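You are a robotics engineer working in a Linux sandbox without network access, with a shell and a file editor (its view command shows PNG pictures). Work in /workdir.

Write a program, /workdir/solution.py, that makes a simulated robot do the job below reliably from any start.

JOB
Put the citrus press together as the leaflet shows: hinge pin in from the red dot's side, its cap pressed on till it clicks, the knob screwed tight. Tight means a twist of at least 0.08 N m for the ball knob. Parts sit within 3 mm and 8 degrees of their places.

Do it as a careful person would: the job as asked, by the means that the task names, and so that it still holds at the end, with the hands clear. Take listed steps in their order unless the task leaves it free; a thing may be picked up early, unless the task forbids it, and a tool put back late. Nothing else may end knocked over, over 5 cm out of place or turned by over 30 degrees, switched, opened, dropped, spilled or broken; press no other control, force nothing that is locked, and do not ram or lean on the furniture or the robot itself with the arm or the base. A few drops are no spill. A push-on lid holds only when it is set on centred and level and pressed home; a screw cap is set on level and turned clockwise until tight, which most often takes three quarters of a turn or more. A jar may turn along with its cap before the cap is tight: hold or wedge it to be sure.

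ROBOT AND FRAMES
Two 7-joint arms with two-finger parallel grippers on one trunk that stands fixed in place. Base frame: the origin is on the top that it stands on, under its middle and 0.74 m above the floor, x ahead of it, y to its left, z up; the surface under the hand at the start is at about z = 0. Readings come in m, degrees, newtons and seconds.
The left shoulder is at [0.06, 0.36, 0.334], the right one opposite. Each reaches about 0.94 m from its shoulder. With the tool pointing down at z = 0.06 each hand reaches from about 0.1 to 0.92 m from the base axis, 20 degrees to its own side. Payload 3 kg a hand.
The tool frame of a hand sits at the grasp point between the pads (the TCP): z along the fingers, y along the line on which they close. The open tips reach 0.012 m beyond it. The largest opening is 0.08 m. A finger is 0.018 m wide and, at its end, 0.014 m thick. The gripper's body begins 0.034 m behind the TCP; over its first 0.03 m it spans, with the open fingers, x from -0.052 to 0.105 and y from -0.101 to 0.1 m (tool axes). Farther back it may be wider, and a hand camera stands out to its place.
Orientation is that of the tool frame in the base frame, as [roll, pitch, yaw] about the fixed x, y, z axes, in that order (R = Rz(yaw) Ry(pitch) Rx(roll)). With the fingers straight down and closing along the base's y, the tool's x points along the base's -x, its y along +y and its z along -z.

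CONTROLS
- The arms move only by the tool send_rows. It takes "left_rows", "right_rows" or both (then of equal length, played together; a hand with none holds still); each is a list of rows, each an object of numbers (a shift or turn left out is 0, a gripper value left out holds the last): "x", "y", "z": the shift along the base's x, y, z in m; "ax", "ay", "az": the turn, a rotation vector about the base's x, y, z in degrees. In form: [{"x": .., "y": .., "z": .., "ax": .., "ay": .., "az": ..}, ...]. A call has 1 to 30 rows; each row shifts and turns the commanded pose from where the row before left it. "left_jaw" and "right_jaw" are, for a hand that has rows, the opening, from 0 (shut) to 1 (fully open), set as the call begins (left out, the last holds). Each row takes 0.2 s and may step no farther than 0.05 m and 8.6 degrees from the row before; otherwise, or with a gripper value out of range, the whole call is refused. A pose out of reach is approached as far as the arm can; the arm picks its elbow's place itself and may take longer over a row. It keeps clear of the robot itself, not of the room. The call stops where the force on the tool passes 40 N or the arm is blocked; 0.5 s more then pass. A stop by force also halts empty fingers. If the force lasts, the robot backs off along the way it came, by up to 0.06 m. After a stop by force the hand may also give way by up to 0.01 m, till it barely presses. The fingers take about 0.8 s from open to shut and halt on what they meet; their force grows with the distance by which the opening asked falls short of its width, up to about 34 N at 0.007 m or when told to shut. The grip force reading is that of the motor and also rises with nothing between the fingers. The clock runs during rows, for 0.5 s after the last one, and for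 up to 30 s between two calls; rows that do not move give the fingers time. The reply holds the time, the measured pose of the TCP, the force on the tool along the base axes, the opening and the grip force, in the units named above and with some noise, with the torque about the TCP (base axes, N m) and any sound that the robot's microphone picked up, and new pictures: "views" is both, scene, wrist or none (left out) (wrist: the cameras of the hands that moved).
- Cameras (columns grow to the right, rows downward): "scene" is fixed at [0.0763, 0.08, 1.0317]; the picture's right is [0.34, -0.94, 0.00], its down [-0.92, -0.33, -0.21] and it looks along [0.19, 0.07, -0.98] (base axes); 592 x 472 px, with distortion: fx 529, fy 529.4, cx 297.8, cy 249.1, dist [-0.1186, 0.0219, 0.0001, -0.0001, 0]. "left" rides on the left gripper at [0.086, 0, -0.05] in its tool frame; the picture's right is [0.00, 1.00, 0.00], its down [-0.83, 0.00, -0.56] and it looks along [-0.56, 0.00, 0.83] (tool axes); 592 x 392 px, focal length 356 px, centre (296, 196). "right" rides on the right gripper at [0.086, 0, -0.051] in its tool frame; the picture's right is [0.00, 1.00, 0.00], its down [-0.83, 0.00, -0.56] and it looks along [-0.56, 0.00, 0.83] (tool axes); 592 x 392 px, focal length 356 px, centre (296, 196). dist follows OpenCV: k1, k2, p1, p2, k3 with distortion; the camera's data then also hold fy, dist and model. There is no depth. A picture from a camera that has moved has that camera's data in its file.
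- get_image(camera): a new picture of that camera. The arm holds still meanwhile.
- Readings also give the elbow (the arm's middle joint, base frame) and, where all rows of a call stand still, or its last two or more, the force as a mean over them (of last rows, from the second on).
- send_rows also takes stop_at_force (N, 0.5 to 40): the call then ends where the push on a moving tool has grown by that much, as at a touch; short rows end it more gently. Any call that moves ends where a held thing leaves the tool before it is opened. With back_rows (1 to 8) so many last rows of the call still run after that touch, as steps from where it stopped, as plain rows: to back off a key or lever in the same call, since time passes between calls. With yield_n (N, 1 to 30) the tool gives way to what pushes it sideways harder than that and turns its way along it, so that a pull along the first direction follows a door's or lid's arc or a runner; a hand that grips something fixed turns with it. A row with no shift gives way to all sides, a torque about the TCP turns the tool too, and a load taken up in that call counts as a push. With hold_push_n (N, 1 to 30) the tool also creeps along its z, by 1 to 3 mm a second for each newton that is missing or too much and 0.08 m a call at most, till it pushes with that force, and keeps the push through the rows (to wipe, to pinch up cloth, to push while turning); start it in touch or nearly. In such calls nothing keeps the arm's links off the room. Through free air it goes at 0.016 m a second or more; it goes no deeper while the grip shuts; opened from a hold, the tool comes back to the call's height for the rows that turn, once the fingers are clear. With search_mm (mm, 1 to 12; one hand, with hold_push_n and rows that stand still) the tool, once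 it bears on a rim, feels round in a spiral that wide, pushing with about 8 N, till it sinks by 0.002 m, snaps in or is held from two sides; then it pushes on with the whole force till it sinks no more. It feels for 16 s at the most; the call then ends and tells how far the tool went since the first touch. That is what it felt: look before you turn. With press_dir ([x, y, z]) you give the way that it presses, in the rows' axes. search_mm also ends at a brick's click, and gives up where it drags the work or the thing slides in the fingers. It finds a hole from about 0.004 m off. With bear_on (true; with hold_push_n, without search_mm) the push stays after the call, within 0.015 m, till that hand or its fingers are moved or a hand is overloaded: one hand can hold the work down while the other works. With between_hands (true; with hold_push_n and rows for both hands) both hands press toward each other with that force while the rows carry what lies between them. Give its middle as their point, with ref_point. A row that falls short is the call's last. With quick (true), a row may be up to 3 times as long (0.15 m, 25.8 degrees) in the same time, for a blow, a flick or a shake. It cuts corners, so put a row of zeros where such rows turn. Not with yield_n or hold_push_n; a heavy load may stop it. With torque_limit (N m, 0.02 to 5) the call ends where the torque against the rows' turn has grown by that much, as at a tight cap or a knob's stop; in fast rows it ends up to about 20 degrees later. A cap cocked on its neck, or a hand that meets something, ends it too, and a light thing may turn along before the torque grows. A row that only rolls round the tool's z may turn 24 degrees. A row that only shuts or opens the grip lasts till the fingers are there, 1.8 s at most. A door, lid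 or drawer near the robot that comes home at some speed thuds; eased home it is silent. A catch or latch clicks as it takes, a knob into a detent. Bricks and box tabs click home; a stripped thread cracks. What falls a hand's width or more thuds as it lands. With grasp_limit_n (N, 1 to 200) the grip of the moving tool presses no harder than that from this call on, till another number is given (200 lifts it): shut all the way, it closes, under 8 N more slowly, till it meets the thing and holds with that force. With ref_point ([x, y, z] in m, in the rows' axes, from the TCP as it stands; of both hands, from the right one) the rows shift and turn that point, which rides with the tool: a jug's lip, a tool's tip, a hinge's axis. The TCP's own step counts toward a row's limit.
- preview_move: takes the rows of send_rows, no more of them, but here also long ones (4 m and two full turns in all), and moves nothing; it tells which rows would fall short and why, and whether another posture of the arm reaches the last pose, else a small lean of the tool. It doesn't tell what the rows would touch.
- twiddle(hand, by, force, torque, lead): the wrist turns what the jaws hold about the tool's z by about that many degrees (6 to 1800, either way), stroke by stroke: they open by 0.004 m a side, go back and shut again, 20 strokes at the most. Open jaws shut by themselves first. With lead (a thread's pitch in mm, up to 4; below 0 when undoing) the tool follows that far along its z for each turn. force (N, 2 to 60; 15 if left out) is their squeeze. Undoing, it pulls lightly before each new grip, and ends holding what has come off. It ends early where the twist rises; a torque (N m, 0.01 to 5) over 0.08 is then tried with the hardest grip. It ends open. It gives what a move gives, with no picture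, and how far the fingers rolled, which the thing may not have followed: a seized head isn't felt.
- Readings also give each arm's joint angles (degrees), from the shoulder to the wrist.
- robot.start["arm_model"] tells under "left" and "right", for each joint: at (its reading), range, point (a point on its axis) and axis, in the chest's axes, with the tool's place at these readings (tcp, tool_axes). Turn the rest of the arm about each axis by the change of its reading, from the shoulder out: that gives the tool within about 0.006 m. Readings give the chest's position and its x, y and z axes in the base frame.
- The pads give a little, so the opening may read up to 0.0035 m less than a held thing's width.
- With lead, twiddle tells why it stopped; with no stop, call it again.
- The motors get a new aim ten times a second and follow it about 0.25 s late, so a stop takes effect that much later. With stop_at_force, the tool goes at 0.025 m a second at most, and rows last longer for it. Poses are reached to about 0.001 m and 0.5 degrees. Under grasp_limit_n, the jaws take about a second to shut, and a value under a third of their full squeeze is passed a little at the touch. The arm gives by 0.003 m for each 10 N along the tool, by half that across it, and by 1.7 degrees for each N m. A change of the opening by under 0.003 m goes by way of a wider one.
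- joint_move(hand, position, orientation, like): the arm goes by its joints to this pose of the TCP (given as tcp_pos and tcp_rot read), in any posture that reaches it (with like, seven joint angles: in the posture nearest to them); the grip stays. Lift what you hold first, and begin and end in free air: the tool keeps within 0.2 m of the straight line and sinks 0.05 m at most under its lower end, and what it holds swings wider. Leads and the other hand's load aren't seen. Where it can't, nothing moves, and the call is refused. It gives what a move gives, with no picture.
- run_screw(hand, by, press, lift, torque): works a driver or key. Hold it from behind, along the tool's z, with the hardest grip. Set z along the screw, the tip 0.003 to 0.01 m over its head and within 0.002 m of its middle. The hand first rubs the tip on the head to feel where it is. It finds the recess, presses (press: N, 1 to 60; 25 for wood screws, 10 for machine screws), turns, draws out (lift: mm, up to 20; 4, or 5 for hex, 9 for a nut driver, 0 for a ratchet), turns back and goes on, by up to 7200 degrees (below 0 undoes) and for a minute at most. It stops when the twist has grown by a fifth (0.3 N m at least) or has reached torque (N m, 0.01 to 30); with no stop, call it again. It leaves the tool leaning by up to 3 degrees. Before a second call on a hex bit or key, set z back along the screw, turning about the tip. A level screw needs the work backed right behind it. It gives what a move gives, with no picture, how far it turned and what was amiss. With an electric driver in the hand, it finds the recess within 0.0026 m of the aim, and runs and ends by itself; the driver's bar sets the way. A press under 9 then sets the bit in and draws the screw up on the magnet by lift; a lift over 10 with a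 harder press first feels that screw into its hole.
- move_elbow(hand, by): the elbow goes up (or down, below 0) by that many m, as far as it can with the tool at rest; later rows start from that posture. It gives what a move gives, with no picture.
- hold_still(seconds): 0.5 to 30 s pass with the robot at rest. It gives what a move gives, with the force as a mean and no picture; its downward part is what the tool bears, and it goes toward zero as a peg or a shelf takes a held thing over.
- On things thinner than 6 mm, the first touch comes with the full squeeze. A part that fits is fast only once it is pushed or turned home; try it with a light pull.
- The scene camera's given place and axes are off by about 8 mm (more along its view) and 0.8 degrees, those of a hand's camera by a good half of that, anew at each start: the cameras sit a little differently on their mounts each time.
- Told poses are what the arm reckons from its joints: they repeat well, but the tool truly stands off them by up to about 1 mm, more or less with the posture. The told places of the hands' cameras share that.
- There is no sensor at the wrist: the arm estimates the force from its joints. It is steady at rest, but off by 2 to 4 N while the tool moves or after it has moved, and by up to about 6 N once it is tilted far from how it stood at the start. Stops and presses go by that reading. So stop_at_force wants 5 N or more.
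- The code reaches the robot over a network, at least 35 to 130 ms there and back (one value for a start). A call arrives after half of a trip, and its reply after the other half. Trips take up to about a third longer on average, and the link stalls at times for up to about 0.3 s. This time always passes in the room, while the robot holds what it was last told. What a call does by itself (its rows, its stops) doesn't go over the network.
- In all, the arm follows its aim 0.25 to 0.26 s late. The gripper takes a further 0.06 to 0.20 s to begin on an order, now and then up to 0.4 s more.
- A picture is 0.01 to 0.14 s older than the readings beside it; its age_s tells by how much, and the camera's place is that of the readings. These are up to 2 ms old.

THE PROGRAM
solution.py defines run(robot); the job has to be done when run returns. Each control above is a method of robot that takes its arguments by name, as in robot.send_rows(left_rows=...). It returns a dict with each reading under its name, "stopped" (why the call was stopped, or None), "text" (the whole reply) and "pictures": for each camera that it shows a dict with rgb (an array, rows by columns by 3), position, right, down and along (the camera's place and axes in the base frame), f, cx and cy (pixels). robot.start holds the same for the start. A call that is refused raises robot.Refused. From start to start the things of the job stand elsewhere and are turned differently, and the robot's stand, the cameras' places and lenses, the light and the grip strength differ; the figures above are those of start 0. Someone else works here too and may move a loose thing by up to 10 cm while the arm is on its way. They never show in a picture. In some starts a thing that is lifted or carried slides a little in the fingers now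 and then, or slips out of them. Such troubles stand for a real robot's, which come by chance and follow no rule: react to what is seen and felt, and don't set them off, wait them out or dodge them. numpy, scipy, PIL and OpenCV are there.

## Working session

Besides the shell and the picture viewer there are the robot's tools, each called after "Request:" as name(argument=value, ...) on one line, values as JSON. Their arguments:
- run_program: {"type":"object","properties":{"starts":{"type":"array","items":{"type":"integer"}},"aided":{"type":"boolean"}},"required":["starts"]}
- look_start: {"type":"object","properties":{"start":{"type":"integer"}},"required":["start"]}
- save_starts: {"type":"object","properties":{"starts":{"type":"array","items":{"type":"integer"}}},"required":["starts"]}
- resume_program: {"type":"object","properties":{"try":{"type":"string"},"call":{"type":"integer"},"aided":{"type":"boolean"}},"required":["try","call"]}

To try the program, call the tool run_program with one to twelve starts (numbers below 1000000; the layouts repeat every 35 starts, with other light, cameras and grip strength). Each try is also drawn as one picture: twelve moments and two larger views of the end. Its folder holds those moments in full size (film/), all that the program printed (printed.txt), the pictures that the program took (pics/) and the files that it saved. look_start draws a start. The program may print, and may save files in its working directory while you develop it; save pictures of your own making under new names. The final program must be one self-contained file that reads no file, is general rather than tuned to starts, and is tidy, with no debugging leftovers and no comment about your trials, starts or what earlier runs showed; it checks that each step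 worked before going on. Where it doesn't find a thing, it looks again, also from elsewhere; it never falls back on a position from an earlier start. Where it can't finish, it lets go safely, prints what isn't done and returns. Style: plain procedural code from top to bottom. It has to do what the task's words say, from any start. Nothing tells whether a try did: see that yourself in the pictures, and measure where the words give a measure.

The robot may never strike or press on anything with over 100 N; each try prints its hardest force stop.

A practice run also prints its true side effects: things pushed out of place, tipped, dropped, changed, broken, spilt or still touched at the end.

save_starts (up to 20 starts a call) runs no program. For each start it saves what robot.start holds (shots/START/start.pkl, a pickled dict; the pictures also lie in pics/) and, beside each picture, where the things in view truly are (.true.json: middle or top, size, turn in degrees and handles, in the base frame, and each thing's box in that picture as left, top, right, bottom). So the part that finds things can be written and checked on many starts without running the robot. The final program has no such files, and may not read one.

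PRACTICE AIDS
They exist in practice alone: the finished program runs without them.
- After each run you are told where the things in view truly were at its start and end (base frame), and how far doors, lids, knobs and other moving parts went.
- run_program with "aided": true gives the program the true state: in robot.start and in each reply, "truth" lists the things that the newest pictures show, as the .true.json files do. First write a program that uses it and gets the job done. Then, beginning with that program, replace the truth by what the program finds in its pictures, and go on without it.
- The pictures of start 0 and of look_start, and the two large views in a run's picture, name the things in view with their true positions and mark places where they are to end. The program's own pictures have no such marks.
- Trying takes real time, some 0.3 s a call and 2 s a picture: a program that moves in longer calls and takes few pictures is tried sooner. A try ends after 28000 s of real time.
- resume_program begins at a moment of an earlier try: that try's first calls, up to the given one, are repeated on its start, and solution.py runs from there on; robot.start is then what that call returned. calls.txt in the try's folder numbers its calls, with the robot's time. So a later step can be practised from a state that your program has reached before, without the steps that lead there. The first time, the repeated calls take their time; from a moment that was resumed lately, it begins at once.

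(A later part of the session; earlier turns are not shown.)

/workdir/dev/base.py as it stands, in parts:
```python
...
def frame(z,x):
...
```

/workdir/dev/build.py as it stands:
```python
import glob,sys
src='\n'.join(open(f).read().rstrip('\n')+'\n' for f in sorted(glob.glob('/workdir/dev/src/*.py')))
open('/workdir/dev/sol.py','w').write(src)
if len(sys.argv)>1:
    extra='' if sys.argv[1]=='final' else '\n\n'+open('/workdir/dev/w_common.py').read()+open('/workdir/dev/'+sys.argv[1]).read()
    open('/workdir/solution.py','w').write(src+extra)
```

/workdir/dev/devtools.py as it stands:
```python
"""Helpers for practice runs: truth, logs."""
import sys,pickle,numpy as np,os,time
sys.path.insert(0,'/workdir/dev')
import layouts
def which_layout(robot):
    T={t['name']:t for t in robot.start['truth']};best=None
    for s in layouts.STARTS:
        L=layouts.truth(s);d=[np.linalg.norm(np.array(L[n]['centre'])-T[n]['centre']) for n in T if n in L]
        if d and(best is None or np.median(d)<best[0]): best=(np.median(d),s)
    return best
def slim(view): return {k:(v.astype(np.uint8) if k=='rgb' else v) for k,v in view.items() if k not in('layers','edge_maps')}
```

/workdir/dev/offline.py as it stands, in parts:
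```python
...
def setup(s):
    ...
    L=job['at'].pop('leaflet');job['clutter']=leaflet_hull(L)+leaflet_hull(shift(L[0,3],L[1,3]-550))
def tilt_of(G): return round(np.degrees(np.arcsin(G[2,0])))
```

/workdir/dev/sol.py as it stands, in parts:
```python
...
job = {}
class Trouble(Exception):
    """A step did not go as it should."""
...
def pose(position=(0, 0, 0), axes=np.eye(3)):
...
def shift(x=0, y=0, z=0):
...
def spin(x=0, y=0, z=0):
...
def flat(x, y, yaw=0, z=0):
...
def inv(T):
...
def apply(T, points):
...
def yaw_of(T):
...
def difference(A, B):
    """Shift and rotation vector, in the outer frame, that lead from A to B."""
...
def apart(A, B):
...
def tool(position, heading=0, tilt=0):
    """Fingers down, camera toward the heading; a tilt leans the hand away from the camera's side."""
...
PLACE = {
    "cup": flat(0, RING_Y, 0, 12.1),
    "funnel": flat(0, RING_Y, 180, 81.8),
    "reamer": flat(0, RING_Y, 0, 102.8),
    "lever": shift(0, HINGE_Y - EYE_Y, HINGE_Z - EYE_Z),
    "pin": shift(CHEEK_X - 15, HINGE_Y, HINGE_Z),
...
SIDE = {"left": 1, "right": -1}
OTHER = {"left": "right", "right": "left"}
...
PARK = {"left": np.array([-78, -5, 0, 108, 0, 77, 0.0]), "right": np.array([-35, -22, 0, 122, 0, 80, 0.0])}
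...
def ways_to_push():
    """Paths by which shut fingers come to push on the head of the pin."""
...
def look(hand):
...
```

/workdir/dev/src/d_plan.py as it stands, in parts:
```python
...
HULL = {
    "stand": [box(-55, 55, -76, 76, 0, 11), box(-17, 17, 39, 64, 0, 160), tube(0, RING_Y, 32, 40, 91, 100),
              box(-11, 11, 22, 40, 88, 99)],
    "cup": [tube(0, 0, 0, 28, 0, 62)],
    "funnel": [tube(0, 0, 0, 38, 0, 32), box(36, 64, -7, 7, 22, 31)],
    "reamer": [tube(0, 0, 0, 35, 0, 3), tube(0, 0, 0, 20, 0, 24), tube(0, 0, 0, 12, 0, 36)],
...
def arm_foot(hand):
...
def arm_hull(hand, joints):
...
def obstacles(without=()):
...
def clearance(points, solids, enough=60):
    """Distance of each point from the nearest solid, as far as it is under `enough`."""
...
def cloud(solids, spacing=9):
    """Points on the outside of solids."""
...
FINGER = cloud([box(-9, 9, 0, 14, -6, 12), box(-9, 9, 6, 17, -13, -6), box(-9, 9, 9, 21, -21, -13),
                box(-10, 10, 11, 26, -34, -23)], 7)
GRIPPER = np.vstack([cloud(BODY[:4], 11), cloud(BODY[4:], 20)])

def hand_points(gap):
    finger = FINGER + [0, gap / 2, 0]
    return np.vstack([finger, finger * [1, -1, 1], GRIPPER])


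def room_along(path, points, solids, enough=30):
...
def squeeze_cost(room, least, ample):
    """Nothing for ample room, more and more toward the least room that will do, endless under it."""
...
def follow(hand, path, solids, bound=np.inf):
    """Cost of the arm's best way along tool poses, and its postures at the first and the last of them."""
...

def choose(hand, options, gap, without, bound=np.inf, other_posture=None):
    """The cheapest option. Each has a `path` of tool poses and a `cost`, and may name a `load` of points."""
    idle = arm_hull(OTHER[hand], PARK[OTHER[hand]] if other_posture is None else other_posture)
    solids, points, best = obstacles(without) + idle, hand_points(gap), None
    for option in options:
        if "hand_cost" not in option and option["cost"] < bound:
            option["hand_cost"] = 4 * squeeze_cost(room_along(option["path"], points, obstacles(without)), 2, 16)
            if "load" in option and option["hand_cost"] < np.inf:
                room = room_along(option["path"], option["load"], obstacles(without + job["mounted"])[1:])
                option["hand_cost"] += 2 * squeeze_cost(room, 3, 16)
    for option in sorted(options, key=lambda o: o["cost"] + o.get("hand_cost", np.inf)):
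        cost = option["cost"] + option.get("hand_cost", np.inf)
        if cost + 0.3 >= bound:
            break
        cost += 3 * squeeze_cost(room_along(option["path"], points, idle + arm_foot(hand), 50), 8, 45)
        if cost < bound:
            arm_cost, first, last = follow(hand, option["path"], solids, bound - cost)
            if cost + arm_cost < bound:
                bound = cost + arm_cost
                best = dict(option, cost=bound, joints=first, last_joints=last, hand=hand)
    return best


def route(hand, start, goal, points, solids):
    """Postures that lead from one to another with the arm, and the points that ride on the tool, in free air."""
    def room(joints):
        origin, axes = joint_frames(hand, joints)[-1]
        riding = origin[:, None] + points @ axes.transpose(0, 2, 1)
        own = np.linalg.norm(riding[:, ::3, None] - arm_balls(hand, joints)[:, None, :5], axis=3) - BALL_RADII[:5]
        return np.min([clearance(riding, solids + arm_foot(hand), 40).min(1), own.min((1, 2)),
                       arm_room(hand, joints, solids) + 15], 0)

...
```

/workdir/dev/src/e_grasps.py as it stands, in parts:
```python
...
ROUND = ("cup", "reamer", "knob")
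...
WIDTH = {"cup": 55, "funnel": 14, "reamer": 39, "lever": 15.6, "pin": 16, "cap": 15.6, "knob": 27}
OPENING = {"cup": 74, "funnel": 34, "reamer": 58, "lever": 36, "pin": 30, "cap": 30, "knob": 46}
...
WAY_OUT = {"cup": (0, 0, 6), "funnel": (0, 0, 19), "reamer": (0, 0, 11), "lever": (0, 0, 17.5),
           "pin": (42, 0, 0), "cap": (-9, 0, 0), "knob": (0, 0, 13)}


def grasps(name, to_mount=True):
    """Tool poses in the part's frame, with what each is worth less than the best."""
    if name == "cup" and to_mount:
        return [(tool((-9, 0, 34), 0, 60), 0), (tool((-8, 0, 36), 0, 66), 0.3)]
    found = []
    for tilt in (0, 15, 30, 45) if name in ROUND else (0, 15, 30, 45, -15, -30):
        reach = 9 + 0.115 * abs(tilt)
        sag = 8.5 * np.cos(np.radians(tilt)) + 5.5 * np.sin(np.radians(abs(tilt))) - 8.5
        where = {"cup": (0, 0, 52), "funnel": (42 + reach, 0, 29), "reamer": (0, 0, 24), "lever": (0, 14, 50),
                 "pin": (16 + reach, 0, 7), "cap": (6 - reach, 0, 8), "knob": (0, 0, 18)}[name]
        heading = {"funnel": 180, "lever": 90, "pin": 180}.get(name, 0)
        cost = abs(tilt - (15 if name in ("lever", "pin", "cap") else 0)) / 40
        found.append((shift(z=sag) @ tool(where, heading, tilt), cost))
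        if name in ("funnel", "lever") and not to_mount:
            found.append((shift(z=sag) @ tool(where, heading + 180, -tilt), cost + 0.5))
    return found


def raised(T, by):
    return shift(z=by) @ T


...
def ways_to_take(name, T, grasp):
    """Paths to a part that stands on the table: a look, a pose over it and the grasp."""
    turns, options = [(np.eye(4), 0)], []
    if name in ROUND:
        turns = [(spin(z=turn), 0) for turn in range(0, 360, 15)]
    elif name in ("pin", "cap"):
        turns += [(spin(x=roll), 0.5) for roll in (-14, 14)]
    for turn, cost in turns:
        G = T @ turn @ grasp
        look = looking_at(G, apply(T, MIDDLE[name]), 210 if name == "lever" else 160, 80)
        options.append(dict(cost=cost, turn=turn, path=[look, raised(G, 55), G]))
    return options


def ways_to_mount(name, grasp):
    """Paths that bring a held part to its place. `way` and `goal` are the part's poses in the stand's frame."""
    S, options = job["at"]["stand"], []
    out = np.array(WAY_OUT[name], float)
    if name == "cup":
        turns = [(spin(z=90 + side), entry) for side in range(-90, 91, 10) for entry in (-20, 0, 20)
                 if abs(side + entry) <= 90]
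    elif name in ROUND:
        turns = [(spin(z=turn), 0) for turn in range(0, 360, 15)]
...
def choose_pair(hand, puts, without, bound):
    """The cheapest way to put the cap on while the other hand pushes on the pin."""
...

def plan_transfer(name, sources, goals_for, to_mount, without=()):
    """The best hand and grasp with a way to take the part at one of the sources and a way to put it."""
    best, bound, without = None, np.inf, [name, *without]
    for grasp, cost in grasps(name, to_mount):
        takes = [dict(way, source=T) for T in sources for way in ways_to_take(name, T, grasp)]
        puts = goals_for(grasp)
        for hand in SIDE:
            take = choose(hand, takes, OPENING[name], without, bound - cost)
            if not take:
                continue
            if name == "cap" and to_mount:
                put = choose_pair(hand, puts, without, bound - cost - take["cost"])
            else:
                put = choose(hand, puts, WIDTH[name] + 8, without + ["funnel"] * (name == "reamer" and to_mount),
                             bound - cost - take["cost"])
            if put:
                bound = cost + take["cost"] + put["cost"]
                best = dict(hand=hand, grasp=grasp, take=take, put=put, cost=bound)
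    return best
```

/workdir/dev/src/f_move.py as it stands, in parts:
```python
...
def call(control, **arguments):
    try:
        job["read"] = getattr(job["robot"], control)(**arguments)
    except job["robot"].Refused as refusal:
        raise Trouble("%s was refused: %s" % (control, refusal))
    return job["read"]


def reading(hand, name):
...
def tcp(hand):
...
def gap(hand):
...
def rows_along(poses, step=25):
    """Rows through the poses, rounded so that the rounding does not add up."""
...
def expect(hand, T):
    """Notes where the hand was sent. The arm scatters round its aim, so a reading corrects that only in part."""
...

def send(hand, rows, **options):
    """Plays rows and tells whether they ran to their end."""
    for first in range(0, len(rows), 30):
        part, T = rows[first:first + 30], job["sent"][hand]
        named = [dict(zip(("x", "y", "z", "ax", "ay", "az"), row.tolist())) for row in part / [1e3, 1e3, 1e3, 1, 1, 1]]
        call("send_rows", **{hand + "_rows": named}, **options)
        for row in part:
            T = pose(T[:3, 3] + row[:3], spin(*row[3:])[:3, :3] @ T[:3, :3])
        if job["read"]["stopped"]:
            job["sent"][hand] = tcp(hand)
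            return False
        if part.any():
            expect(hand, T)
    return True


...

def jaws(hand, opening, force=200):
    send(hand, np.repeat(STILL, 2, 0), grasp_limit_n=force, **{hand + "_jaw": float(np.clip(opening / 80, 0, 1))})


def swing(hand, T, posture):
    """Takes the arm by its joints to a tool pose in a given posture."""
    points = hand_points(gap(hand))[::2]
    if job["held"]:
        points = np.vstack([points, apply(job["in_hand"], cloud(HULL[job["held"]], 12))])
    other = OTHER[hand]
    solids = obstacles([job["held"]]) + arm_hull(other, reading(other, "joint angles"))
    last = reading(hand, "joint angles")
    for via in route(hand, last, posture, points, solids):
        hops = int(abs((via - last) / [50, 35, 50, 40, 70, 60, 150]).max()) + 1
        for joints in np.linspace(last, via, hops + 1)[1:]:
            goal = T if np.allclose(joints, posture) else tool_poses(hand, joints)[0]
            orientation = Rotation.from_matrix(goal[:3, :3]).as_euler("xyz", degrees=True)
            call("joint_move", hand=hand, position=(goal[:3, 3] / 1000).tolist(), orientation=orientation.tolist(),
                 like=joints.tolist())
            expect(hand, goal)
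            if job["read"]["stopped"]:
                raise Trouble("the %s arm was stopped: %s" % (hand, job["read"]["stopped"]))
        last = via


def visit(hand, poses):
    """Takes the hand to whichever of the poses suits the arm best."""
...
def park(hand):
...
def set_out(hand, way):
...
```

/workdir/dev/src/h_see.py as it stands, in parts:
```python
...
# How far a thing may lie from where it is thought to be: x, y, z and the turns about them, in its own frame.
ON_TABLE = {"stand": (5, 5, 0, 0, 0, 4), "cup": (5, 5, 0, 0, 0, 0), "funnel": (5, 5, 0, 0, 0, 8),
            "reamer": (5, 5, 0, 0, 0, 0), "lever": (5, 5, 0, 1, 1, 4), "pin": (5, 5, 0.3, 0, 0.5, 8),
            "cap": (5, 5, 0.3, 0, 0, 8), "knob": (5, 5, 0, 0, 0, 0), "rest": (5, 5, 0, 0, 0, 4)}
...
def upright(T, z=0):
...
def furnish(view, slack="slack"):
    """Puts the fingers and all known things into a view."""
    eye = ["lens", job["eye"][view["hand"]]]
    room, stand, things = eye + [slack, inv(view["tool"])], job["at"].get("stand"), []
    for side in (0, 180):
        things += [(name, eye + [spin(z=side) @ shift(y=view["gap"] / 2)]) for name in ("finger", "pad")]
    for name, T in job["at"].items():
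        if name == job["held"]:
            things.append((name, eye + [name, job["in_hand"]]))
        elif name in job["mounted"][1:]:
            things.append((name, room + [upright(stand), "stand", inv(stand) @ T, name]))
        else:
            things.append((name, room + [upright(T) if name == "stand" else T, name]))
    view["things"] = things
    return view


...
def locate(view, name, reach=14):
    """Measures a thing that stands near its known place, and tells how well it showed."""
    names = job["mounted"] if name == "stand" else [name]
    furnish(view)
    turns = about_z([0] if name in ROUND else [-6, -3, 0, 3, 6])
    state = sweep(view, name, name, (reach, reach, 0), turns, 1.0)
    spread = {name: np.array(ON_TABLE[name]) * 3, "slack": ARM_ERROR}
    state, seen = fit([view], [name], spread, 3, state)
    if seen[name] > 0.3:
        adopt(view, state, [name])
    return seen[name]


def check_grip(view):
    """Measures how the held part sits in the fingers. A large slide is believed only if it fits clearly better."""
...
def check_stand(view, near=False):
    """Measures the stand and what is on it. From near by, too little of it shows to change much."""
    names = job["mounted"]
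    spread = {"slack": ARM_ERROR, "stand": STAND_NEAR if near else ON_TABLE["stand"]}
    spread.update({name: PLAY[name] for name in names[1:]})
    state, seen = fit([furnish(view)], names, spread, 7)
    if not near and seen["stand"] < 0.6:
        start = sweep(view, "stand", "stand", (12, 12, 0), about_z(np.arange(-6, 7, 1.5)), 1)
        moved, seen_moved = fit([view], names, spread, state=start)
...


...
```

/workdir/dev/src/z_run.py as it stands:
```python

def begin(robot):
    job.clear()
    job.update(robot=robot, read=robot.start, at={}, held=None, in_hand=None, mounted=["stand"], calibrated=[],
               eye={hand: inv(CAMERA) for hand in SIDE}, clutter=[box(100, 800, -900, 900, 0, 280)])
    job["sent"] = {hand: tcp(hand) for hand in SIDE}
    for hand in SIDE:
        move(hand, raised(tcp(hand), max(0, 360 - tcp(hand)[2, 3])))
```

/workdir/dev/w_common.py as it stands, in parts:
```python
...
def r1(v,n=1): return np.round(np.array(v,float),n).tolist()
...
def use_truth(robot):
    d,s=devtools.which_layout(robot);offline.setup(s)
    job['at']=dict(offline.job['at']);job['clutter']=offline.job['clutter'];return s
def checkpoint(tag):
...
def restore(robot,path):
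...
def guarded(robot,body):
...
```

```bash
cd /workdir/dev && cat t_why.py && python3 - <<'EOF'
import re
p='src/e_grasps.py';s=open(p).read()
old=s[s.index('def grasps('):s.index('def raised(')]
new='''def on_rest(name):
    return name in ("pin", "cap") and name not in job["mounted"] and job["at"][name][2, 3] > 15


def grasps(name, to_mount=True):
    """Tool poses in the part's frame, with what each is worth less than the best."""
    if name == "cup" and to_mount:
        return [(tool((-9, 0, 34), 0, 60), 0), (tool((-8, 0, 36), 0, 66), 0.3)]
    if name == "cap" and not to_mount and on_rest(name):
        return [(tool((0, 0, 8.3), heading), 0) for heading in (0, 180)]
    found = []
    for tilt in (0, 15, 30, 45) if name in ROUND else (0, 15, 30, 45, -15, -30):
        reach = 9 + 0.115 * abs(tilt)
        sag = 8.5 * np.cos(np.radians(tilt)) + 5.5 * np.sin(np.radians(abs(tilt))) - 8.5
        where = {"cup": (0, 0, 52), "funnel": (42 + reach, 0, 29), "reamer": (0, 0, 24), "lever": (0, 14, 50),
                 "pin": (16 + reach, 0, 5.2), "cap": (6 - reach, 0, 5.2), "knob": (0, 0, 18)}[name]
        heading = {"funnel": 180, "lever": 90, "pin": 180}.get(name, 0)
        cost = abs(tilt - 15 * (name in ("lever", "pin"))) / (15 if name == "cap" else 40)
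        found.append((shift(z=sag) @ tool(where, heading, tilt), cost))
        if name not in ROUND and not to_mount:
            found.append((shift(z=sag) @ tool(where, heading + 180, -tilt), cost + 0.5))
    return found


'''
s=s.replace(old,new)
s=s.replace('''    elif name in ("pin", "cap"):
        turns += [(spin(x=roll), 0.5) for roll in (-14, 14)]
''','''    elif name == "pin" and on_rest(name):
        turns += [(spin(x=roll), 0.5) for roll in (-14, 14)]
''')
s=s.replace('''def ways_to_mount(''','''def ways_to_set_down(name, spots, grasp):
    options = []
    for spot in spots:
        for goal in [spot @ spin(z=turn) for turn in (range(0, 360, 15) if name in ROUND else [0])]:
            G = goal @ grasp
            options.append(dict(cost=0, goal=goal, path=[raised(G, 110), raised(G, 55), G],
                                load=apply(inv(grasp), cloud(HULL[name]))))
    return options


def ways_to_mount(''')
open(p,'w').write(s)
p='src/d_plan.py';s=open(p).read()
print(s[s.index('def choose('):s.index('def route(')])
EOF
```

```text
from offline import *
import sys
s=int(sys.argv[1]);name=sys.argv[2];setup(s)
for n in PLACE:
    if n==name: break
    job['at'][n]=job['at']['stand']@PLACE[n];job['mounted'].append(n)
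print(s,name,'part',np.round(job['at'][name][:2,3]),round(yaw_of(job['at'][name])),'stand',np.round(job['at']['stand'][:2,3]),round(yaw_of(job['at']['stand'])))
def why(opts,gap):
    res=[]
    for o in opts:
        pts=hand_points(gap);d={n:room_along(o['path'],pts,placed(T,HULL[n])) for n,T in job['at'].items() if n in HULL and n!=name}
        d['leaf']=room_along(o['path'],pts,job['clutter']);d['table']=room_along(o['path'],pts,[TABLE]);d['fix']=room_along(o['path'],pts,MAST)
        d['foot']=room_along(o['path'],pts,arm_foot('left'))-10
        arms=[round(float(follow(h,o['path'],obstacles([name])+arm_foot(OTHER[h]))[0]),1) for h in SIDE]
        res.append((min(arms)+4*float(squeeze_cost(min(d.values()),2,16)),-min(d.values()),{n:round(v) for n,v in d.items() if v<12},arms))
    return min(res,key=lambda r:r[:2])[2:]
for g,c in grasps(name):
    print('  tilt',tilt_of(g),'take',why(ways_to_take(name,job['at'][name],g),OPENING[name]),'put',why(ways_to_mount(name,g),WIDTH[name]+8))
def choose(hand, options, gap, without, bound=np.inf, other_posture=None):
    """The cheapest option. Each has a `path` of tool poses and a `cost`, and may name a `load` of points."""
    idle = arm_hull(OTHER[hand], PARK[OTHER[hand]] if other_posture is None else other_posture)
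    solids, points, best = obstacles(without) + idle, hand_points(gap), None
    for option in options:
        if "hand_cost" not in option and option["cost"] < bound:
            option["hand_cost"] = 4 * squeeze_cost(room_along(option["path"], points, obstacles(without)), 2, 16)
            if "load" in option and option["hand_cost"] < np.inf:
                room = room_along(option["path"], option["load"], obstacles(without + job["mounted"])[1:])
                option["hand_cost"] += 2 * squeeze_cost(room, 3, 16)
    for option in sorted(options, key=lambda o: o["cost"] + o.get("hand_cost", np.inf)):
        cost = option["cost"] + option.get("hand_cost", np.inf)
        if cost + 0.3 >= bound:
            break
        cost += 3 * squeeze_cost(room_along(option["path"], points, idle + arm_foot(hand), 50), 8, 45)
        if cost < bound:
            arm_cost, first, last = follow(hand, option["path"], solids, bound - cost)
            if cost + arm_cost < bound:
                bound = cost + arm_cost
                best = dict(option, cost=bound, joints=first, last_joints=last, hand=hand)
    return best
```

```bash
cd /workdir/dev && python3 - <<'EOF'
p='src/d_plan.py';s=open(p).read()
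s=s.replace('''def hand_points(gap):
    finger = FINGER + [0, gap / 2, 0]
    return np.vstack([finger, finger * [1, -1, 1], GRIPPER])
''','''def finger_points(gap):
    finger = FINGER + [0, gap / 2, 0]
    return np.vstack([finger, finger * [1, -1, 1]])


def hand_points(gap):
    return np.vstack([finger_points(gap), GRIPPER])
''')
old=s[s.index('def choose('):s.index('def route(')]
new='''def hand_cost(option, gap, without):
    path, fingers = option["path"], finger_points(gap)
    if min(apply(T, fingers)[:, 2].min() for T in path) < -1.5:
        return np.inf
    cost = 4 * squeeze_cost(room_along(path, GRIPPER, obstacles(without)), 2, 16)
    if cost < np.inf:
        cost += 2 * squeeze_cost(room_along(path, fingers, obstacles(without)[1:]), 2, 12)
    if cost < np.inf and "load" in option:
        cost += 2 * squeeze_cost(room_along(path, option["load"], obstacles(without + job["mounted"])[1:]), 3, 16)
    return cost


def choose(hand, options, gap, without, bound=np.inf, other_posture=None):
    """The cheapest option. Each has a `path` of tool poses and a `cost`, and may name a `load` of points."""
    idle = arm_hull(OTHER[hand], PARK[OTHER[hand]] if other_posture is None else other_posture)
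    solids, points, best = obstacles(without) + idle, hand_points(gap), None
    for option in options:
        if "hand_cost" not in option and option["cost"] < bound:
            option["hand_cost"] = hand_cost(option, gap, without)
    for option in sorted(options, key=lambda o: o["cost"] + o.get("hand_cost", np.inf)):
        cost = option["cost"] + option.get("hand_cost", np.inf)
        if cost + 0.5 >= bound:
            break
        cost += 3 * squeeze_cost(room_along(option["path"], points, idle + arm_foot(hand), 50), 8, 45)
        if cost < bound:
            arm_cost, first, last = follow(hand, option["path"], solids, bound - cost)
            if cost + arm_cost < bound:
                bound = cost + arm_cost
                best = dict(option, cost=bound, joints=first, last_joints=last, hand=hand)
    return best


'''
s=s.replace(old,new);open(p,'w').write(s)

p='src/e_grasps.py';s=open(p).read()
old=s[s.index('def plan_transfer('):]
new='''def plan_transfer(name, sources, spots=None, without=()):
    """The best hand and grasp to take a part at one of the sources and to mount it, or to set it on a spot."""
    best, bound, without = None, np.inf, [name, *without]
    for grasp, cost in grasps(name, not spots):
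        takes = [dict(way, source=T) for T in sources for way in ways_to_take(name, T, grasp)]
        puts = ways_to_set_down(name, spots, grasp) if spots else ways_to_mount(name, grasp)
        for hand in SIDE:
            take = choose(hand, takes, OPENING[name], without, bound - cost)
            if not take:
                continue
            if name == "cap" and not spots:
                put = choose_pair(hand, puts, without, bound - cost - take["cost"])
            else:
                put = choose(hand, puts, WIDTH[name] + 8, without + ["funnel"] * (name == "reamer" and not spots),
                             bound - cost - take["cost"])
            if put:
                bound = cost + take["cost"] + put["cost"]
                best = dict(name=name, hand=hand, grasp=grasp, take=take, put=put, cost=bound, mounts=not spots)
    return best


def free_spots(name, avoid=()):
    """Lists of poses in which a part could be set down on bare table, the best places first."""
    grid = np.stack(np.meshgrid(np.arange(0, 560, 15), np.arange(-400, 760, 15), [10]), -1).reshape(-1, 3)
    inside = np.array([cv2.pointPolygonTest(job["table"], (float(x), float(y)), True) for x, y, _ in grid])
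    solids = obstacles([name])[1:] + arm_foot("left") + arm_foot("right") + list(avoid)
    room = np.minimum(clearance(grid, solids, 130), inside + 40) - abs(cloud(HULL[name])[:, :2]).max()
    worth = np.where((room > 12) & (inside > 0), room - 0.15 * np.linalg.norm(grid - job["at"][name][:3, 3], axis=1), -999)
    while worth.max() > -999:
        spot = grid[worth.argmax()]
        worth[np.linalg.norm(grid - spot, axis=1) < 75] = -999
        yield [flat(*spot[:2], yaw) @ LYING[name][0] for yaw in range(0, 1 if name in ROUND else 360, 30)]


def plan_detour(name, without=()):
    """A way to set a part down elsewhere, so that it can be mounted from there. The cost is that of the mounting."""
    best = None
    for tries, poses in enumerate(free_spots(name)):
        if tries > (2 if best else 9):
            break
        for _ in range(3):
            second = plan_transfer(name, poses, None, without)
            if not second or best and second["cost"] > best["cost"] - 0.5:
                break
            first = plan_transfer(name, [job["at"][name]], [second["take"]["source"]], without)
            if first:
                best = dict(first, cost=second["cost"])
                break
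            poses = [T for T in poses if T is not second["take"]["source"]]
    return best
'''
s=s.replace(old,new)
s=s.replace('''def on_rest(name):''','''# How each part can lie on the table; it is set down in the first of these poses.
LYING = {"stand": [shift()], "rest": [shift()], "cup": [shift()], "funnel": [shift()], "reamer": [shift()],
         "lever": [shift()], "knob": [shift()], "pin": [shift(z=6) @ spin(y=-6.9)], "cap": [shift(z=7.8)]}


def on_rest(name):''').replace('''"knob": (0, 0, 13)}


# How each''','''"knob": (0, 0, 13)}
# How each''')
open(p,'w').write(s)
p='offline.py';s=open(p).read()
s=s.replace("def tilt_of","""    pts=[T[:2,3] for T in job['at'].values()]+[(60,360),(60,-360),(0,0),(L[0,3],L[1,3]+200),(L[0,3],L[1,3]-600)]
    job['table']=cv2.convexHull(np.array(pts,np.float32))
def tilt_of""")
open(p,'w').write(s)
EOF
cat > t_all.py <<'EOF'
from offline import *
import time,sys
def txt(p): return '%s%3d %3.1f+%3.1f'%(p['hand'][0],tilt_of(p['grasp']),p['take']['cost'],p['put']['cost']) if p else '------------'
for s in [int(a) for a in sys.argv[1:]] or layouts.STARTS:
    setup(s);out=[];t0=time.time()
    for n in PLACE:
        p=plan_transfer(n,[job['at'][n]]) if n!='cap' else None;t=n[:3]+' '+txt(p)
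        if not p:
            p=plan_detour(n);t=n[:3].upper()+' '+txt(p)
            if p: job['at'][n]=p['put']['goal'];t+='>'+txt(plan_transfer(n,[job['at'][n]]))
        out.append(t)
        job['at'][n]=job['at']['stand']@PLACE[n];job['mounted'].append(n)
    print('%2d'%s,'|'.join(out),'%.0fs'%(time.time()-t0),flush=True)
EOF
python3 build.py; python3 t_all.py 32 12
```

```text
32 CUP ------------|fun r  0 2.1+1.4|rea l  0 0.4+0.2|LEV ------------|pin r-15 1.2+1.6|CAP l  0 0.9+0.7>r 30 0.2+3.5|kno r  0 0.3+0.3 70s
12 cup l 60 1.8+3.8|fun l 15 2.9+0.2|rea r  0 0.5+0.7|lev r 15 0.7+0.3|pin l-15 1.4+2.4|CAP l  0 0.6+0.6>r 15 0.7+12.3|kno r  0 0.4+0.2 30s
```

```bash
cd /workdir/dev && python3 - <<'EOF'
p='src/f_move.py';s=open(p).read()
s=s.replace('''        raise Trouble("%s was refused: %s" % (control, refusal))
    return job["read"]
''','''        raise Trouble("%s was refused: %s" % (control, refusal))
    job["heard"] += str(job["read"].get("heard") or "")
    return job["read"]
''')
old=s[s.index('def send('):s.index('def jaws(')]
new='''def named(rows):
    return [dict(zip(("x", "y", "z", "ax", "ay", "az"), row.tolist())) for row in rows / [1e3, 1e3, 1e3, 1, 1, 1]]


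def send(hand, rows, **options):
    """Plays rows and tells whether they ran to their end."""
    for first in range(0, len(rows), 30):
        part, T = rows[first:first + 30], job["sent"][hand]
        call("send_rows", **{hand + "_rows": named(part)}, **options)
        for row in part:
            T = pose(T[:3, 3] + row[:3], spin(*row[3:])[:3, :3] @ T[:3, :3])
        if job["read"]["stopped"]:
            job["sent"] = {each: tcp(each) for each in SIDE}
            return False
        if part.any():
            expect(hand, T)
    return True


def leave_trail(hand, poses):
    """Keeps the way by which a hand came out of free air, less any loops."""
    trail = job["trail"][hand]
    for T in poses:
        again = [i for i, old in enumerate(trail) if max(apart(old, T)) < 3]
        trail[again[0] if again else len(trail):] = [T]


def move(hand, *poses, step=25):
    if not send(hand, rows_along([job["sent"][hand], *poses], step)):
        raise Trouble("the %s hand was stopped: %s" % (hand, job["read"]["stopped"]))
    if apart(tcp(hand), poses[-1])[0] > 9:
        raise Trouble("the %s hand fell short" % hand)
    leave_trail(hand, poses)


def feel(hand, T, force=10, step=4):
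    """Moves slowly till something pushes back, and tells whether it got there."""
    arrived = send(hand, rows_along([job["sent"][hand], T], step), stop_at_force=force)
    if arrived:
        leave_trail(hand, [T])
    return arrived


def back_out(hand):
    if job["trail"][hand]:
        move(hand, *job["trail"][hand][::-1], step=15)


'''
s=s.replace(old,new)
s=s.replace('''        last = via

''','''        last = via
    job["trail"][hand] = [T]

''')
s=s.replace('''    last = reading(hand, "joint angles")
    for via''','''    last, job["trail"][hand] = reading(hand, "joint angles"), []
    for via''')
s=s.replace('''    if job["held"]:
        points = np.vstack''','''    if job["holder"] == hand:
        points = np.vstack''')
open(p,'w').write(s)

p='src/h_see.py';s=open(p).read()
old=s[s.index('ON_TABLE = {'):s.index('PLAY = ')]
s=s.replace(old,'ON_TABLE = (5, 5, 0, 0, 0, 6)\n').replace('ON_TABLE["stand"]','ON_TABLE').replace('np.array(ON_TABLE[name]) * 3','np.array(ON_TABLE) * 3')
s=s.replace('''            things.append((name, room + [upright(T) if name == "stand" else T, name]))''','''            things.append((name, room + [upright(T), name, inv(upright(T)) @ T]))''')
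s=s.replace('''        if name == job["held"]:
            things.append((name, eye + [name, job["in_hand"]]))
''','''        if name == job["held"]:
            if view["hand"] == job["holder"]:
                things.append((name, eye + [name, job["in_hand"]]))
''')
s=s.replace('''    names = job["mounted"] if name == "stand" else [name]
''','')
open(p,'w').write(s)

p='src/z_run.py';s=open(p).read()
s=s.replace('held=None, in_hand','held=None, holder=None, heard="", trail={hand: [] for hand in SIDE}, in_hand')
open(p,'w').write(s)
p='w_common.py';s=open(p).read()
s=s.replace("job['clutter']=offline.job['clutter'];","job['clutter']=offline.job['clutter'];job['table']=offline.job['table'];")
open(p,'w').write(s)
EOF
cat > src/j_steps.py <<'EOF'

# ---------------------------------------------------------------- taking and putting

class Lost(Trouble):
    """A thing is not where it was last seen."""


def fetch(plan):
    name, hand, take = plan["name"], plan["hand"], plan["take"]
    jaws(hand, OPENING[name])
    set_out(hand, take)
    for _ in range(4):
        if locate(look(hand), name) < 0.3:
            raise Lost(name)
        G = job["at"][name] @ take["turn"] @ plan["grasp"]
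        if apart(tcp(hand), raised(G, 55))[0] < 3:
            break
        move(hand, raised(G, 55))
    move(hand, raised(G, 25))
    if not feel(hand, G):
        raise Trouble("the fingers met something over the %s" % name)
    job["in_hand"] = inv(tcp(hand)) @ job["at"][name] @ take["turn"]
    job["in_hand"][1, 3] = 0
    jaws(hand, 0)
    if abs(gap(hand) + 1 - WIDTH[name]) > 4:
        jaws(hand, OPENING[name])
        raise Trouble("the fingers missed the %s" % name)
    job.update(held=name, holder=hand)
    move(hand, raised(G, 10), step=5)
    move(hand, raised(G, 55))
    check_grip(look(hand))


def let_go(hand):
    name = job["held"]
    job["at"][name] = tcp(hand) @ job["in_hand"]
    job.update(held=None, holder=None)
    jaws(hand, OPENING[name])


def set_down(hand, put):
    name = job["held"]
    set_out(hand, put)
    check_grip(look(hand))
    G = put["goal"] @ inv(job["in_hand"])
    move(hand, raised(G, 55), raised(G, 20))
    move(hand, G, step=5)
    let_go(hand)
    job["at"][name] = put["goal"]
    move(hand, raised(G, 55))


def aim(step):
    """The tool pose that brings the held part to a pose in the stand's frame."""
    return job["at"]["stand"] @ step @ inv(job["in_hand"])


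def sight(hand, near=True):
    view = look(hand)
    check_grip(view)
    return check_stand(view, near)


def miss(name, goal):
    return difference(goal, inv(job["at"]["stand"]) @ job["at"][name])
EOF
cat > w_cap3.py <<'EOF'
def body(robot):
    restore(robot,'/workdir/runs/021_start32/cp_pin_done.pkl');job.update(holder=None,heard='',trail={h:[] for h in SIDE});offline.setup(32);job['table']=offline.job['table'];name='cap'
    job['at']['pin']=job['at']['stand']@PLACE['pin']
    plan=plan_detour(name);fetch(plan);set_down(plan['hand'],plan['put']);print('set at',r1(job['at']['cap'][:3,3]),r1(yaw_of(job['at']['cap'])))
    for dx,dy,tw in((0,0,0),(60,0,0),(-40,0,0),(0,40,0)):
        move(plan['hand'],raised(plan['put']['path'][1],20)@shift(dx,dy));print('seen',r1(locate(look(plan['hand']),'cap'),2),r1(job['at']['cap'][:3,3]),r1(yaw_of(job['at']['cap'])))
    plan=plan_transfer(name,[job['at'][name]]);fetch(plan);hand,put=plan['hand'],plan['put'];way,goal=put['way'],put['goal'];other=OTHER[hand];job['plan']=plan
    set_out(hand,put);sight(hand,False)
    move(hand,aim(way[0]),aim(shift(-16)@goal));sight(hand)
    move(hand,aim(shift(-1)@goal),step=2);sight(hand);print(r1(miss(name,goal)),'tilt',offline.tilt_of(plan['grasp']))
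    S=job['at']['stand'];u=S[:3,0];push=choose(other,ways_to_push(),0,['cap','pin'],np.inf,reading(hand,'joint angles'));path=push['path']
    jaws(other,0);swing(other,push['path'][0],push['joints']);job['push']=push
    move(other,path[1]);move(other,shift(*u*7)@path[2],step=3);T=aim(goal);checkpoint('pusher');job['heard']=''
    for k in range(16):
        b=np.clip((T[:3,3]-tcp(hand)[:3,3])@u-.3,-1,1.5);rows=lambda d:named(np.array([[*u*d/2,0,0,0]]*2))
        call('send_rows',**{hand+'_rows':rows(b),other+'_rows':rows(-1.2)})
        print(k,'cap %.1f pin %.1f'%((tcp(hand)-T)[:3,3]@u,(tcp(other)-path[2])[:3,3]@u),'F',r1(reading(hand,'ft_force')@u),r1(reading(other,'ft_force')@u),'gap',r1(gap(hand)),job['heard'],job['read']['stopped'] or '')
        if job['heard'] or abs(reading(other,'ft_force')@u)>30: break
    job['sent']={h:tcp(h) for h in SIDE}
    look(hand);let_go(hand);move(other,path[1],path[0]);park(other)
    print(job['heard']);job['mounted'].append('cap');move(hand,aim(way[0]));move(hand,put['path'][0]);print(check_stand(look(hand)),r1(miss('cap',goal)),r1(miss('pin',PLACE['pin'])))
    checkpoint('cap_done')
def run(robot): guarded(robot,body)
EOF
python3 build.py w_cap3.py
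```

```text
(no output)
```

Request:
resume_program(try="021_start32", call=53, aided=true)

```text
start 32: the program ran to its end; ended at 250 s after 82 calls; force stops 0; side effects: none; picture: runs/023_start32/film.png
truly, at the start (base frame, m): green press stand middle [0.362, 0.124, 0.08], turned 84.0 degrees; juice cup middle [0.225, 0.363, 0.031], turned -160.0 degrees; juice funnel middle [0.362, 0.277, 0.016], turned -108.0 degrees; reamer cone middle [0.392, -0.035, 0.018], turned 29.0 degrees; press lever middle [0.153, 0.224, 0.031], turned -65.0 degrees; hinge pin middle [0.273, -0.069, 0.02], turned -91.0 degrees; pin cap middle [0.285, -0.018, 0.02], turned 55.0 degrees; ball knob middle [0.206, 0.036, 0.015], turned -137.0 degrees; citrus press leaflet middle [0.579, 0.107, 0.133], turned -90.0 degrees
truly, at the end (base frame, m): green press stand middle [0.362, 0.124, 0.08], turned 84.0 degrees; juice cup middle [0.225, 0.363, 0.031], turned -160.0 degrees; juice funnel middle [0.362, 0.277, 0.016], turned -108.0 degrees; reamer cone middle [0.392, -0.035, 0.018], turned 29.0 degrees; press lever middle [0.153, 0.224, 0.031], turned -65.0 degrees; hinge pin middle [0.311, 0.132, 0.149], turned -6.0 degrees; pin cap middle [0.308, 0.105, 0.149], turned -6.0 degrees; ball knob middle [0.206, 0.036, 0.015], turned -137.0 degrees; pin rest middle [0.279, -0.052, 0.01], turned -102.0 degrees; citrus press leaflet middle [0.579, 0.107, 0.133], turned -90.0 degrees; guide bush middle [0.27, -0.25, 0.009], turned -90.0 degrees; hexagon drive nut middle [0.36, -0.25, 0.007], turned -80.0 degrees
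set at [330.0, -235.0, 7.8] 150.0
seen 0.85 [329.0, -238.4, 7.9] 149.7
seen 0.9 [328.5, -237.5, 7.9] 150.6
seen 0.69 [329.7, -239.0, 8.0] 149.0
seen 0.87 [329.6, -237.6, 8.1] 149.7
[[0.0, -0.3, -0.8], [-0.1, -0.7, -0.2]] tilt 30
checkpoint pusher call 116
0 cap -1.5 pin 8.2 F -4.0 5.7 gap 15.1  
1 cap -1.0 pin 8.0 F -8.2 9.8 gap 15.1  
2 cap -1.1 pin 7.9 F -7.6 11.6 gap 15.1  
3 cap -0.7 pin 7.2 F -10.4 14.4 gap 15.1  
4 cap -0.0 pin 5.6 F -8.4 13.1 gap 15.3  
5 cap 1.4 pin 3.2 F -5.4 9.5 gap 15.1  
6 cap 1.3 pin 3.0 F -4.1 11.7 gap 15.1  
7 cap 0.1 pin 1.7 F -2.6 12.8 gap 15.1  
8 cap -0.3 pin 1.2 F -4.3 13.8 gap 15.1  
9 cap -1.0 pin 0.5 F -6.3 16.7 gap 15.1  
10 cap -1.2 pin 0.3 F -7.5 18.2 gap 15.1  
11 cap -1.1 pin 0.3 F -12.0 22.4 gap 15.1  
12 cap -1.1 pin 0.3 F -15.0 26.1 gap 15.1  
13 cap -0.9 pin 0.3 F -18.9 27.9 gap 15.1  
14 cap -1.3 pin 0.0 F -20.6 29.7 gap 15.1  
15 cap -1.4 pin -0.5 F -23.3 33.4 gap 15.1  
FAILED Trouble('the left hand fell short') move:757 < body:1264 < guarded:1241
real 206 s, cpu 42 s
```

```bash
cd /workdir/runs && tail -52 023_start32/log.txt | grep -v "^#1[12].*body l" | cut -c1-210; ls 023_start32/pics/*.png | tail -7; python3 -c "
from PIL import Image
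import glob
f=sorted(glob.glob('023_start32/pics/*.png'))[-5:]
ims=[Image.open(k).crop((216,170,376,392)).resize((400,555),Image.LANCZOS) for k in (f[0],f[2],f[3],f[4])]
m=Image.new('RGB',(1600,555))
for i,x in enumerate(ims): m.paste(x,(400*i,0))
m.save('/workdir/dev/m1.png')"
```

```text
#96 200s body/fetch/move r {'right_rows': '2 rows sum [-26.6, 15.7, -25.1, 0.1, 0.0, -0.1]'} -> [335.4, -241.6, 69.3] gap 30.0 F [1.9, 1.8, 0.5] 
#97 201s body/fetch/look r {'right_rows': '2 rows sum [0.0, 0.0, 0.0, 0.0, 0.0, 0.0]', 'views': 'wrist'} -> [335.6, -241.5, 69.7] gap 30.0 F [1.6, 1.0, 0.3] 
   FIT11 locate {'cap': [-0.16, -0.28, -0.0, 0.0, -0.0, 0.63], 'slack': [-0.03, 0.0, 0.05, 0.0, 0.0, 0.0]} {'cap': 0.81}
#98 202s body/fetch/move r {'right_rows': '2 rows sum [0.3, 0.4, -29.9, 0.0, 0.1, 0.6]'} -> [335.7, -240.4, 39.2] gap 30.0 F [2.5, 1.2, 1.2] 
#99 204s body/fetch/feel r {'right_rows': '7 rows sum [0.0, -0.1, -24.8, -0.1, -0.1, 0.0]', 'stop_at_force': 10} -> [335.8, -240.9, 15.3] gap 30.0 F [1.8, 1.7, 0.7] 
#100 205s body/fetch/jaws r {'right_rows': '2 rows sum [0.0, 0.0, 0.0, 0.0, 0.0, 0.0]', 'grasp_limit_n': 200, 'right_jaw': 0.0} -> [335.8, -240.8, 15.2] gap 15.3 F [1.4, 2.1, 0.3] 
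#101 206s body/fetch/move r {'right_rows': '2 rows sum [-0.1, 0.1, 9.9, 0.0, 0.0, 0.1]'} -> [335.9, -240.9, 24.7] gap 15.3 F [2.4, 0.8, -0.1] 
#102 207s body/fetch/move r {'right_rows': '2 rows sum [0.0, 0.0, 45.0, -0.1, 0.0, 0.0]'} -> [335.5, -240.9, 70.0] gap 15.3 F [1.3, 0.7, 0.2] 
#103 208s body/fetch/look r {'right_rows': '2 rows sum [0.0, 0.0, 0.0, 0.0, 0.0, 0.0]', 'views': 'wrist'} -> [335.7, -240.9, 69.7] gap 15.3 F [1.9, 1.0, 0.0] 
   FIT12 check_grip {'cap': [-0.12, -0.0, -0.16, 0.0, -0.04, -0.0]} {'cap': 0.22}
   FIT13 check_grip {'cap': [0.47, 0.03, 0.74, -0.04, 0.45, 0.04]} {'cap': 0.64}
#104 210s guarded/body/set_out/swing r {'like': [35.0, -0.0, -3.0, 154.0, 51.0, 39.0, 40.0]} -> [360.1, -109.8, 132.1] gap 15.3 F [1.7, 1.5, 1.0] J [42.0, -0.0, -9.0, 154.0, 50.0, 40.0, 41.0] 
#105 212s guarded/body/set_out/swing r {'like': [14.0, -9.0, 34.0, 150.0, 62.0, 33.0, 70.0]} -> [351.9, -5.1, 212.8] gap 15.1 F [2.3, 1.2, 1.7] J [15.0, -9.0, 33.0, 150.0, 62.0, 33.0, 70.0] 
#106 214s guarded/body/set_out/swing r {'like': [-8.0, -18.0, 71.0, 147.0, 73.0, 27.0, 99.0]} -> [303.6, 71.8, 237.2] gap 15.1 F [1.5, 1.9, 0.8] J [-6.0, -17.0, 69.0, 147.0, 72.0, 26.0, 99.0] 
#107 215s body/sight/look r {'right_rows': '2 rows sum [0.0, 0.0, 0.0, 0.0, 0.0, 0.0]', 'views': 'wrist'} -> [303.5, 71.8, 237.1] gap 15.1 F [1.6, 1.6, 0.3] 
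   FIT14 check_grip {'cap': [0.02, -0.0, 0.02, 0.0, 0.04, 0.0]} {'cap': 0.15}
   FIT15 check_grip {'cap': [0.21, -0.01, 0.79, -0.0, -0.58, 0.02]} {'cap': 0.64}
   FIT16 check_stand {'slack': [-0.03, 0.0, 0.02, 0.05, -0.04, 0.03], 'stand': [-0.68, -0.06, -0.0, 0.0, 0.0, -0.42], 'pin': [0.47, -0.01, 0.0, -0.0, 0.0, -0.01]} {'stand': 0.66, 'pin': 0.91}
#108 217s guarded/body/move r {'right_rows': '5 rows sum [0.8, 11.1, -79.8, 0.3, -0.2, -0.5]'} -> [304.3, 83.0, 156.6] gap 15.1 F [1.5, 1.3, 0.2] 
#109 218s body/sight/look r {'right_rows': '2 rows sum [0.0, 0.0, 0.0, 0.0, 0.0, 0.0]', 'views': 'wrist'} -> [304.5, 82.8, 156.8] gap 15.1 F [2.2, 1.7, 0.2] 
   FIT17 check_grip {'cap': [-0.02, 0.0, -0.05, -0.0, 0.04, 0.0]} {'cap': 0.67}
   FIT18 check_grip {'cap': [0.07, 0.01, -0.14, -0.01, 0.12, 0.02]} {'cap': 0.67}
   FIT19 check_stand {'slack': [0.12, 0.2, 0.1, 0.05, 0.01, 0.01], 'stand': [0.11, -0.15, -0.0, 0.0, 0.0, 0.18], 'pin': [0.06, -0.06, 0.0, 0.0, -0.01, 0.03]} {'stand': 0.72, 'pin': 0.84}
#110 221s guarded/body/move r {'right_rows': '8 rows sum [2.2, 14.9, 0.1, -0.1, 0.1, 0.2]'} -> [307.0, 98.3, 156.7] gap 15.1 F [1.4, 2.0, 0.2] 
#111 222s body/sight/look r {'right_rows': '2 rows sum [0.0, 0.0, 0.0, 0.0, 0.0, 0.0]', 'views': 'wrist'} -> [306.9, 98.2, 156.7] gap 15.1 F [1.6, 1.4, -0.4] 
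   FIT20 check_grip {} {'cap': 0.0}
   FIT21 check_grip {'cap': [0.34, 0.0, 0.66, -0.0, 0.44, 0.0]} {'cap': 0.74}
   FIT22 check_stand {'slack': [0.07, -0.07, 0.01, 0.03, -0.04, 0.0], 'stand': [0.05, 0.05, 0.0, 0.0, 0.0, 0.06], 'pin': [-0.6, -0.05, -0.0, -0.0, -0.0, 0.04]} {'stand': 0.7, 'pin': 0.64}
#112 224s guarded/body/jaws l {'left_rows': '2 rows sum [0.0, 0.0, 0.0, 0.0, 0.0, 0.0]', 'grasp_limit_n': 200, 'left_jaw': 0.0} -> [171.5, 883.5, 442.8] gap 0.0 F [-1.0, -0.7, -0.9] 
#113 226s guarded/body/swing l {'like': [-43.0, 4.0, -2.0, 129.0, 26.0, 84.0, -52.0]} -> [406.9, 583.3, 236.3] gap 0.0 F [-1.3, 0.0, 0.8] J [-43.0, 4.0, -2.0, 129.0, 26.0, 84.0, -52.0] 
#114 228s guarded/body/swing l {'like': [-12.0, 14.0, -0.0, 150.0, 53.0, 90.0, -105.0]} -> [338.8, 249.7, 157.2] gap 0.0 F [-0.6, 0.5, -3.6] J [-12.0, 14.0, 0.0, 150.0, 53.0, 90.0, -105.0] 
#115 230s guarded/body/move l {'left_rows': '3 rows sum [-23.7, -65.4, -9.2, 0.0, 0.0, 0.0]'} -> [314.5, 184.5, 147.9] gap 0.0 F [-0.4, 0.4, -3.7] 
#116 231s guarded/body/move l {'left_rows': '3 rows sum [-0.6, -6.9, 0.1, 0.0, 0.0, 0.0]'} -> [315.1, 179.5, 148.3] gap 0.0 F [-0.1, 4.8, -2.4] 
#130 245s guarded/body l {'right_rows': '2 rows sum [0.1, 0.8, -0.0, 0.0, 0.0, 0.0]', 'left_rows': '2 rows sum [-0.1, -1.2, 0.0, 0.0, 0.0, 0.0]'} -> [314.3, 170.9, 149.7] gap 0.0 F [-2.2, 28.3, 2.8] 
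#131 246s guarded/body l {'right_rows': '2 rows sum [0.1, 0.6, -0.0, 0.0, 0.0, 0.0]', 'left_rows': '2 rows sum [-0.1, -1.2, 0.0, 0.0, 0.0, 0.0]'} -> [314.3, 170.6, 149.9] gap 0.0 F [-1.5, 30.0, 3.0] 
#132 247s guarded/body l {'right_rows': '2 rows sum [0.1, 1.0, -0.0, 0.0, 0.0, 0.0]', 'left_rows': '2 rows sum [-0.1, -1.2, 0.0, 0.0, 0.0, 0.0]'} -> [314.3, 170.1, 149.8] gap 0.0 F [-0.6, 33.7, 2.6] 
#133 248s guarded/body/look r {'right_rows': '2 rows sum [0.0, 0.0, 0.0, 0.0, 0.0, 0.0]', 'views': 'wrist'} -> [306.4, 96.9, 159.1] gap 15.1 F [-2.4, -23.1, 10.8] 
#134 249s body/let_go/jaws r {'right_rows': '2 rows sum [0.0, 0.0, 0.0, 0.0, 0.0, 0.0]', 'grasp_limit_n': 200, 'right_jaw': 0.375} -> [306.7, 104.2, 157.0] gap 30.2 F [2.1, 1.2, 0.2] 
#135 250s guarded/body/move l {'left_rows': '4 rows sum [24.3, 80.0, 7.6, 0.0, 0.2, -0.5]'} -> [335.9, 238.9, 156.0] gap 0.0 F [0.4, 0.8, -4.6] 
023_start32/pics/119_right.png
023_start32/pics/122_right.png
023_start32/pics/128_right.png
023_start32/pics/133_right.png
023_start32/pics/135_right.png
023_start32/pics/137_right.png
023_start32/pics/162_right.png
```

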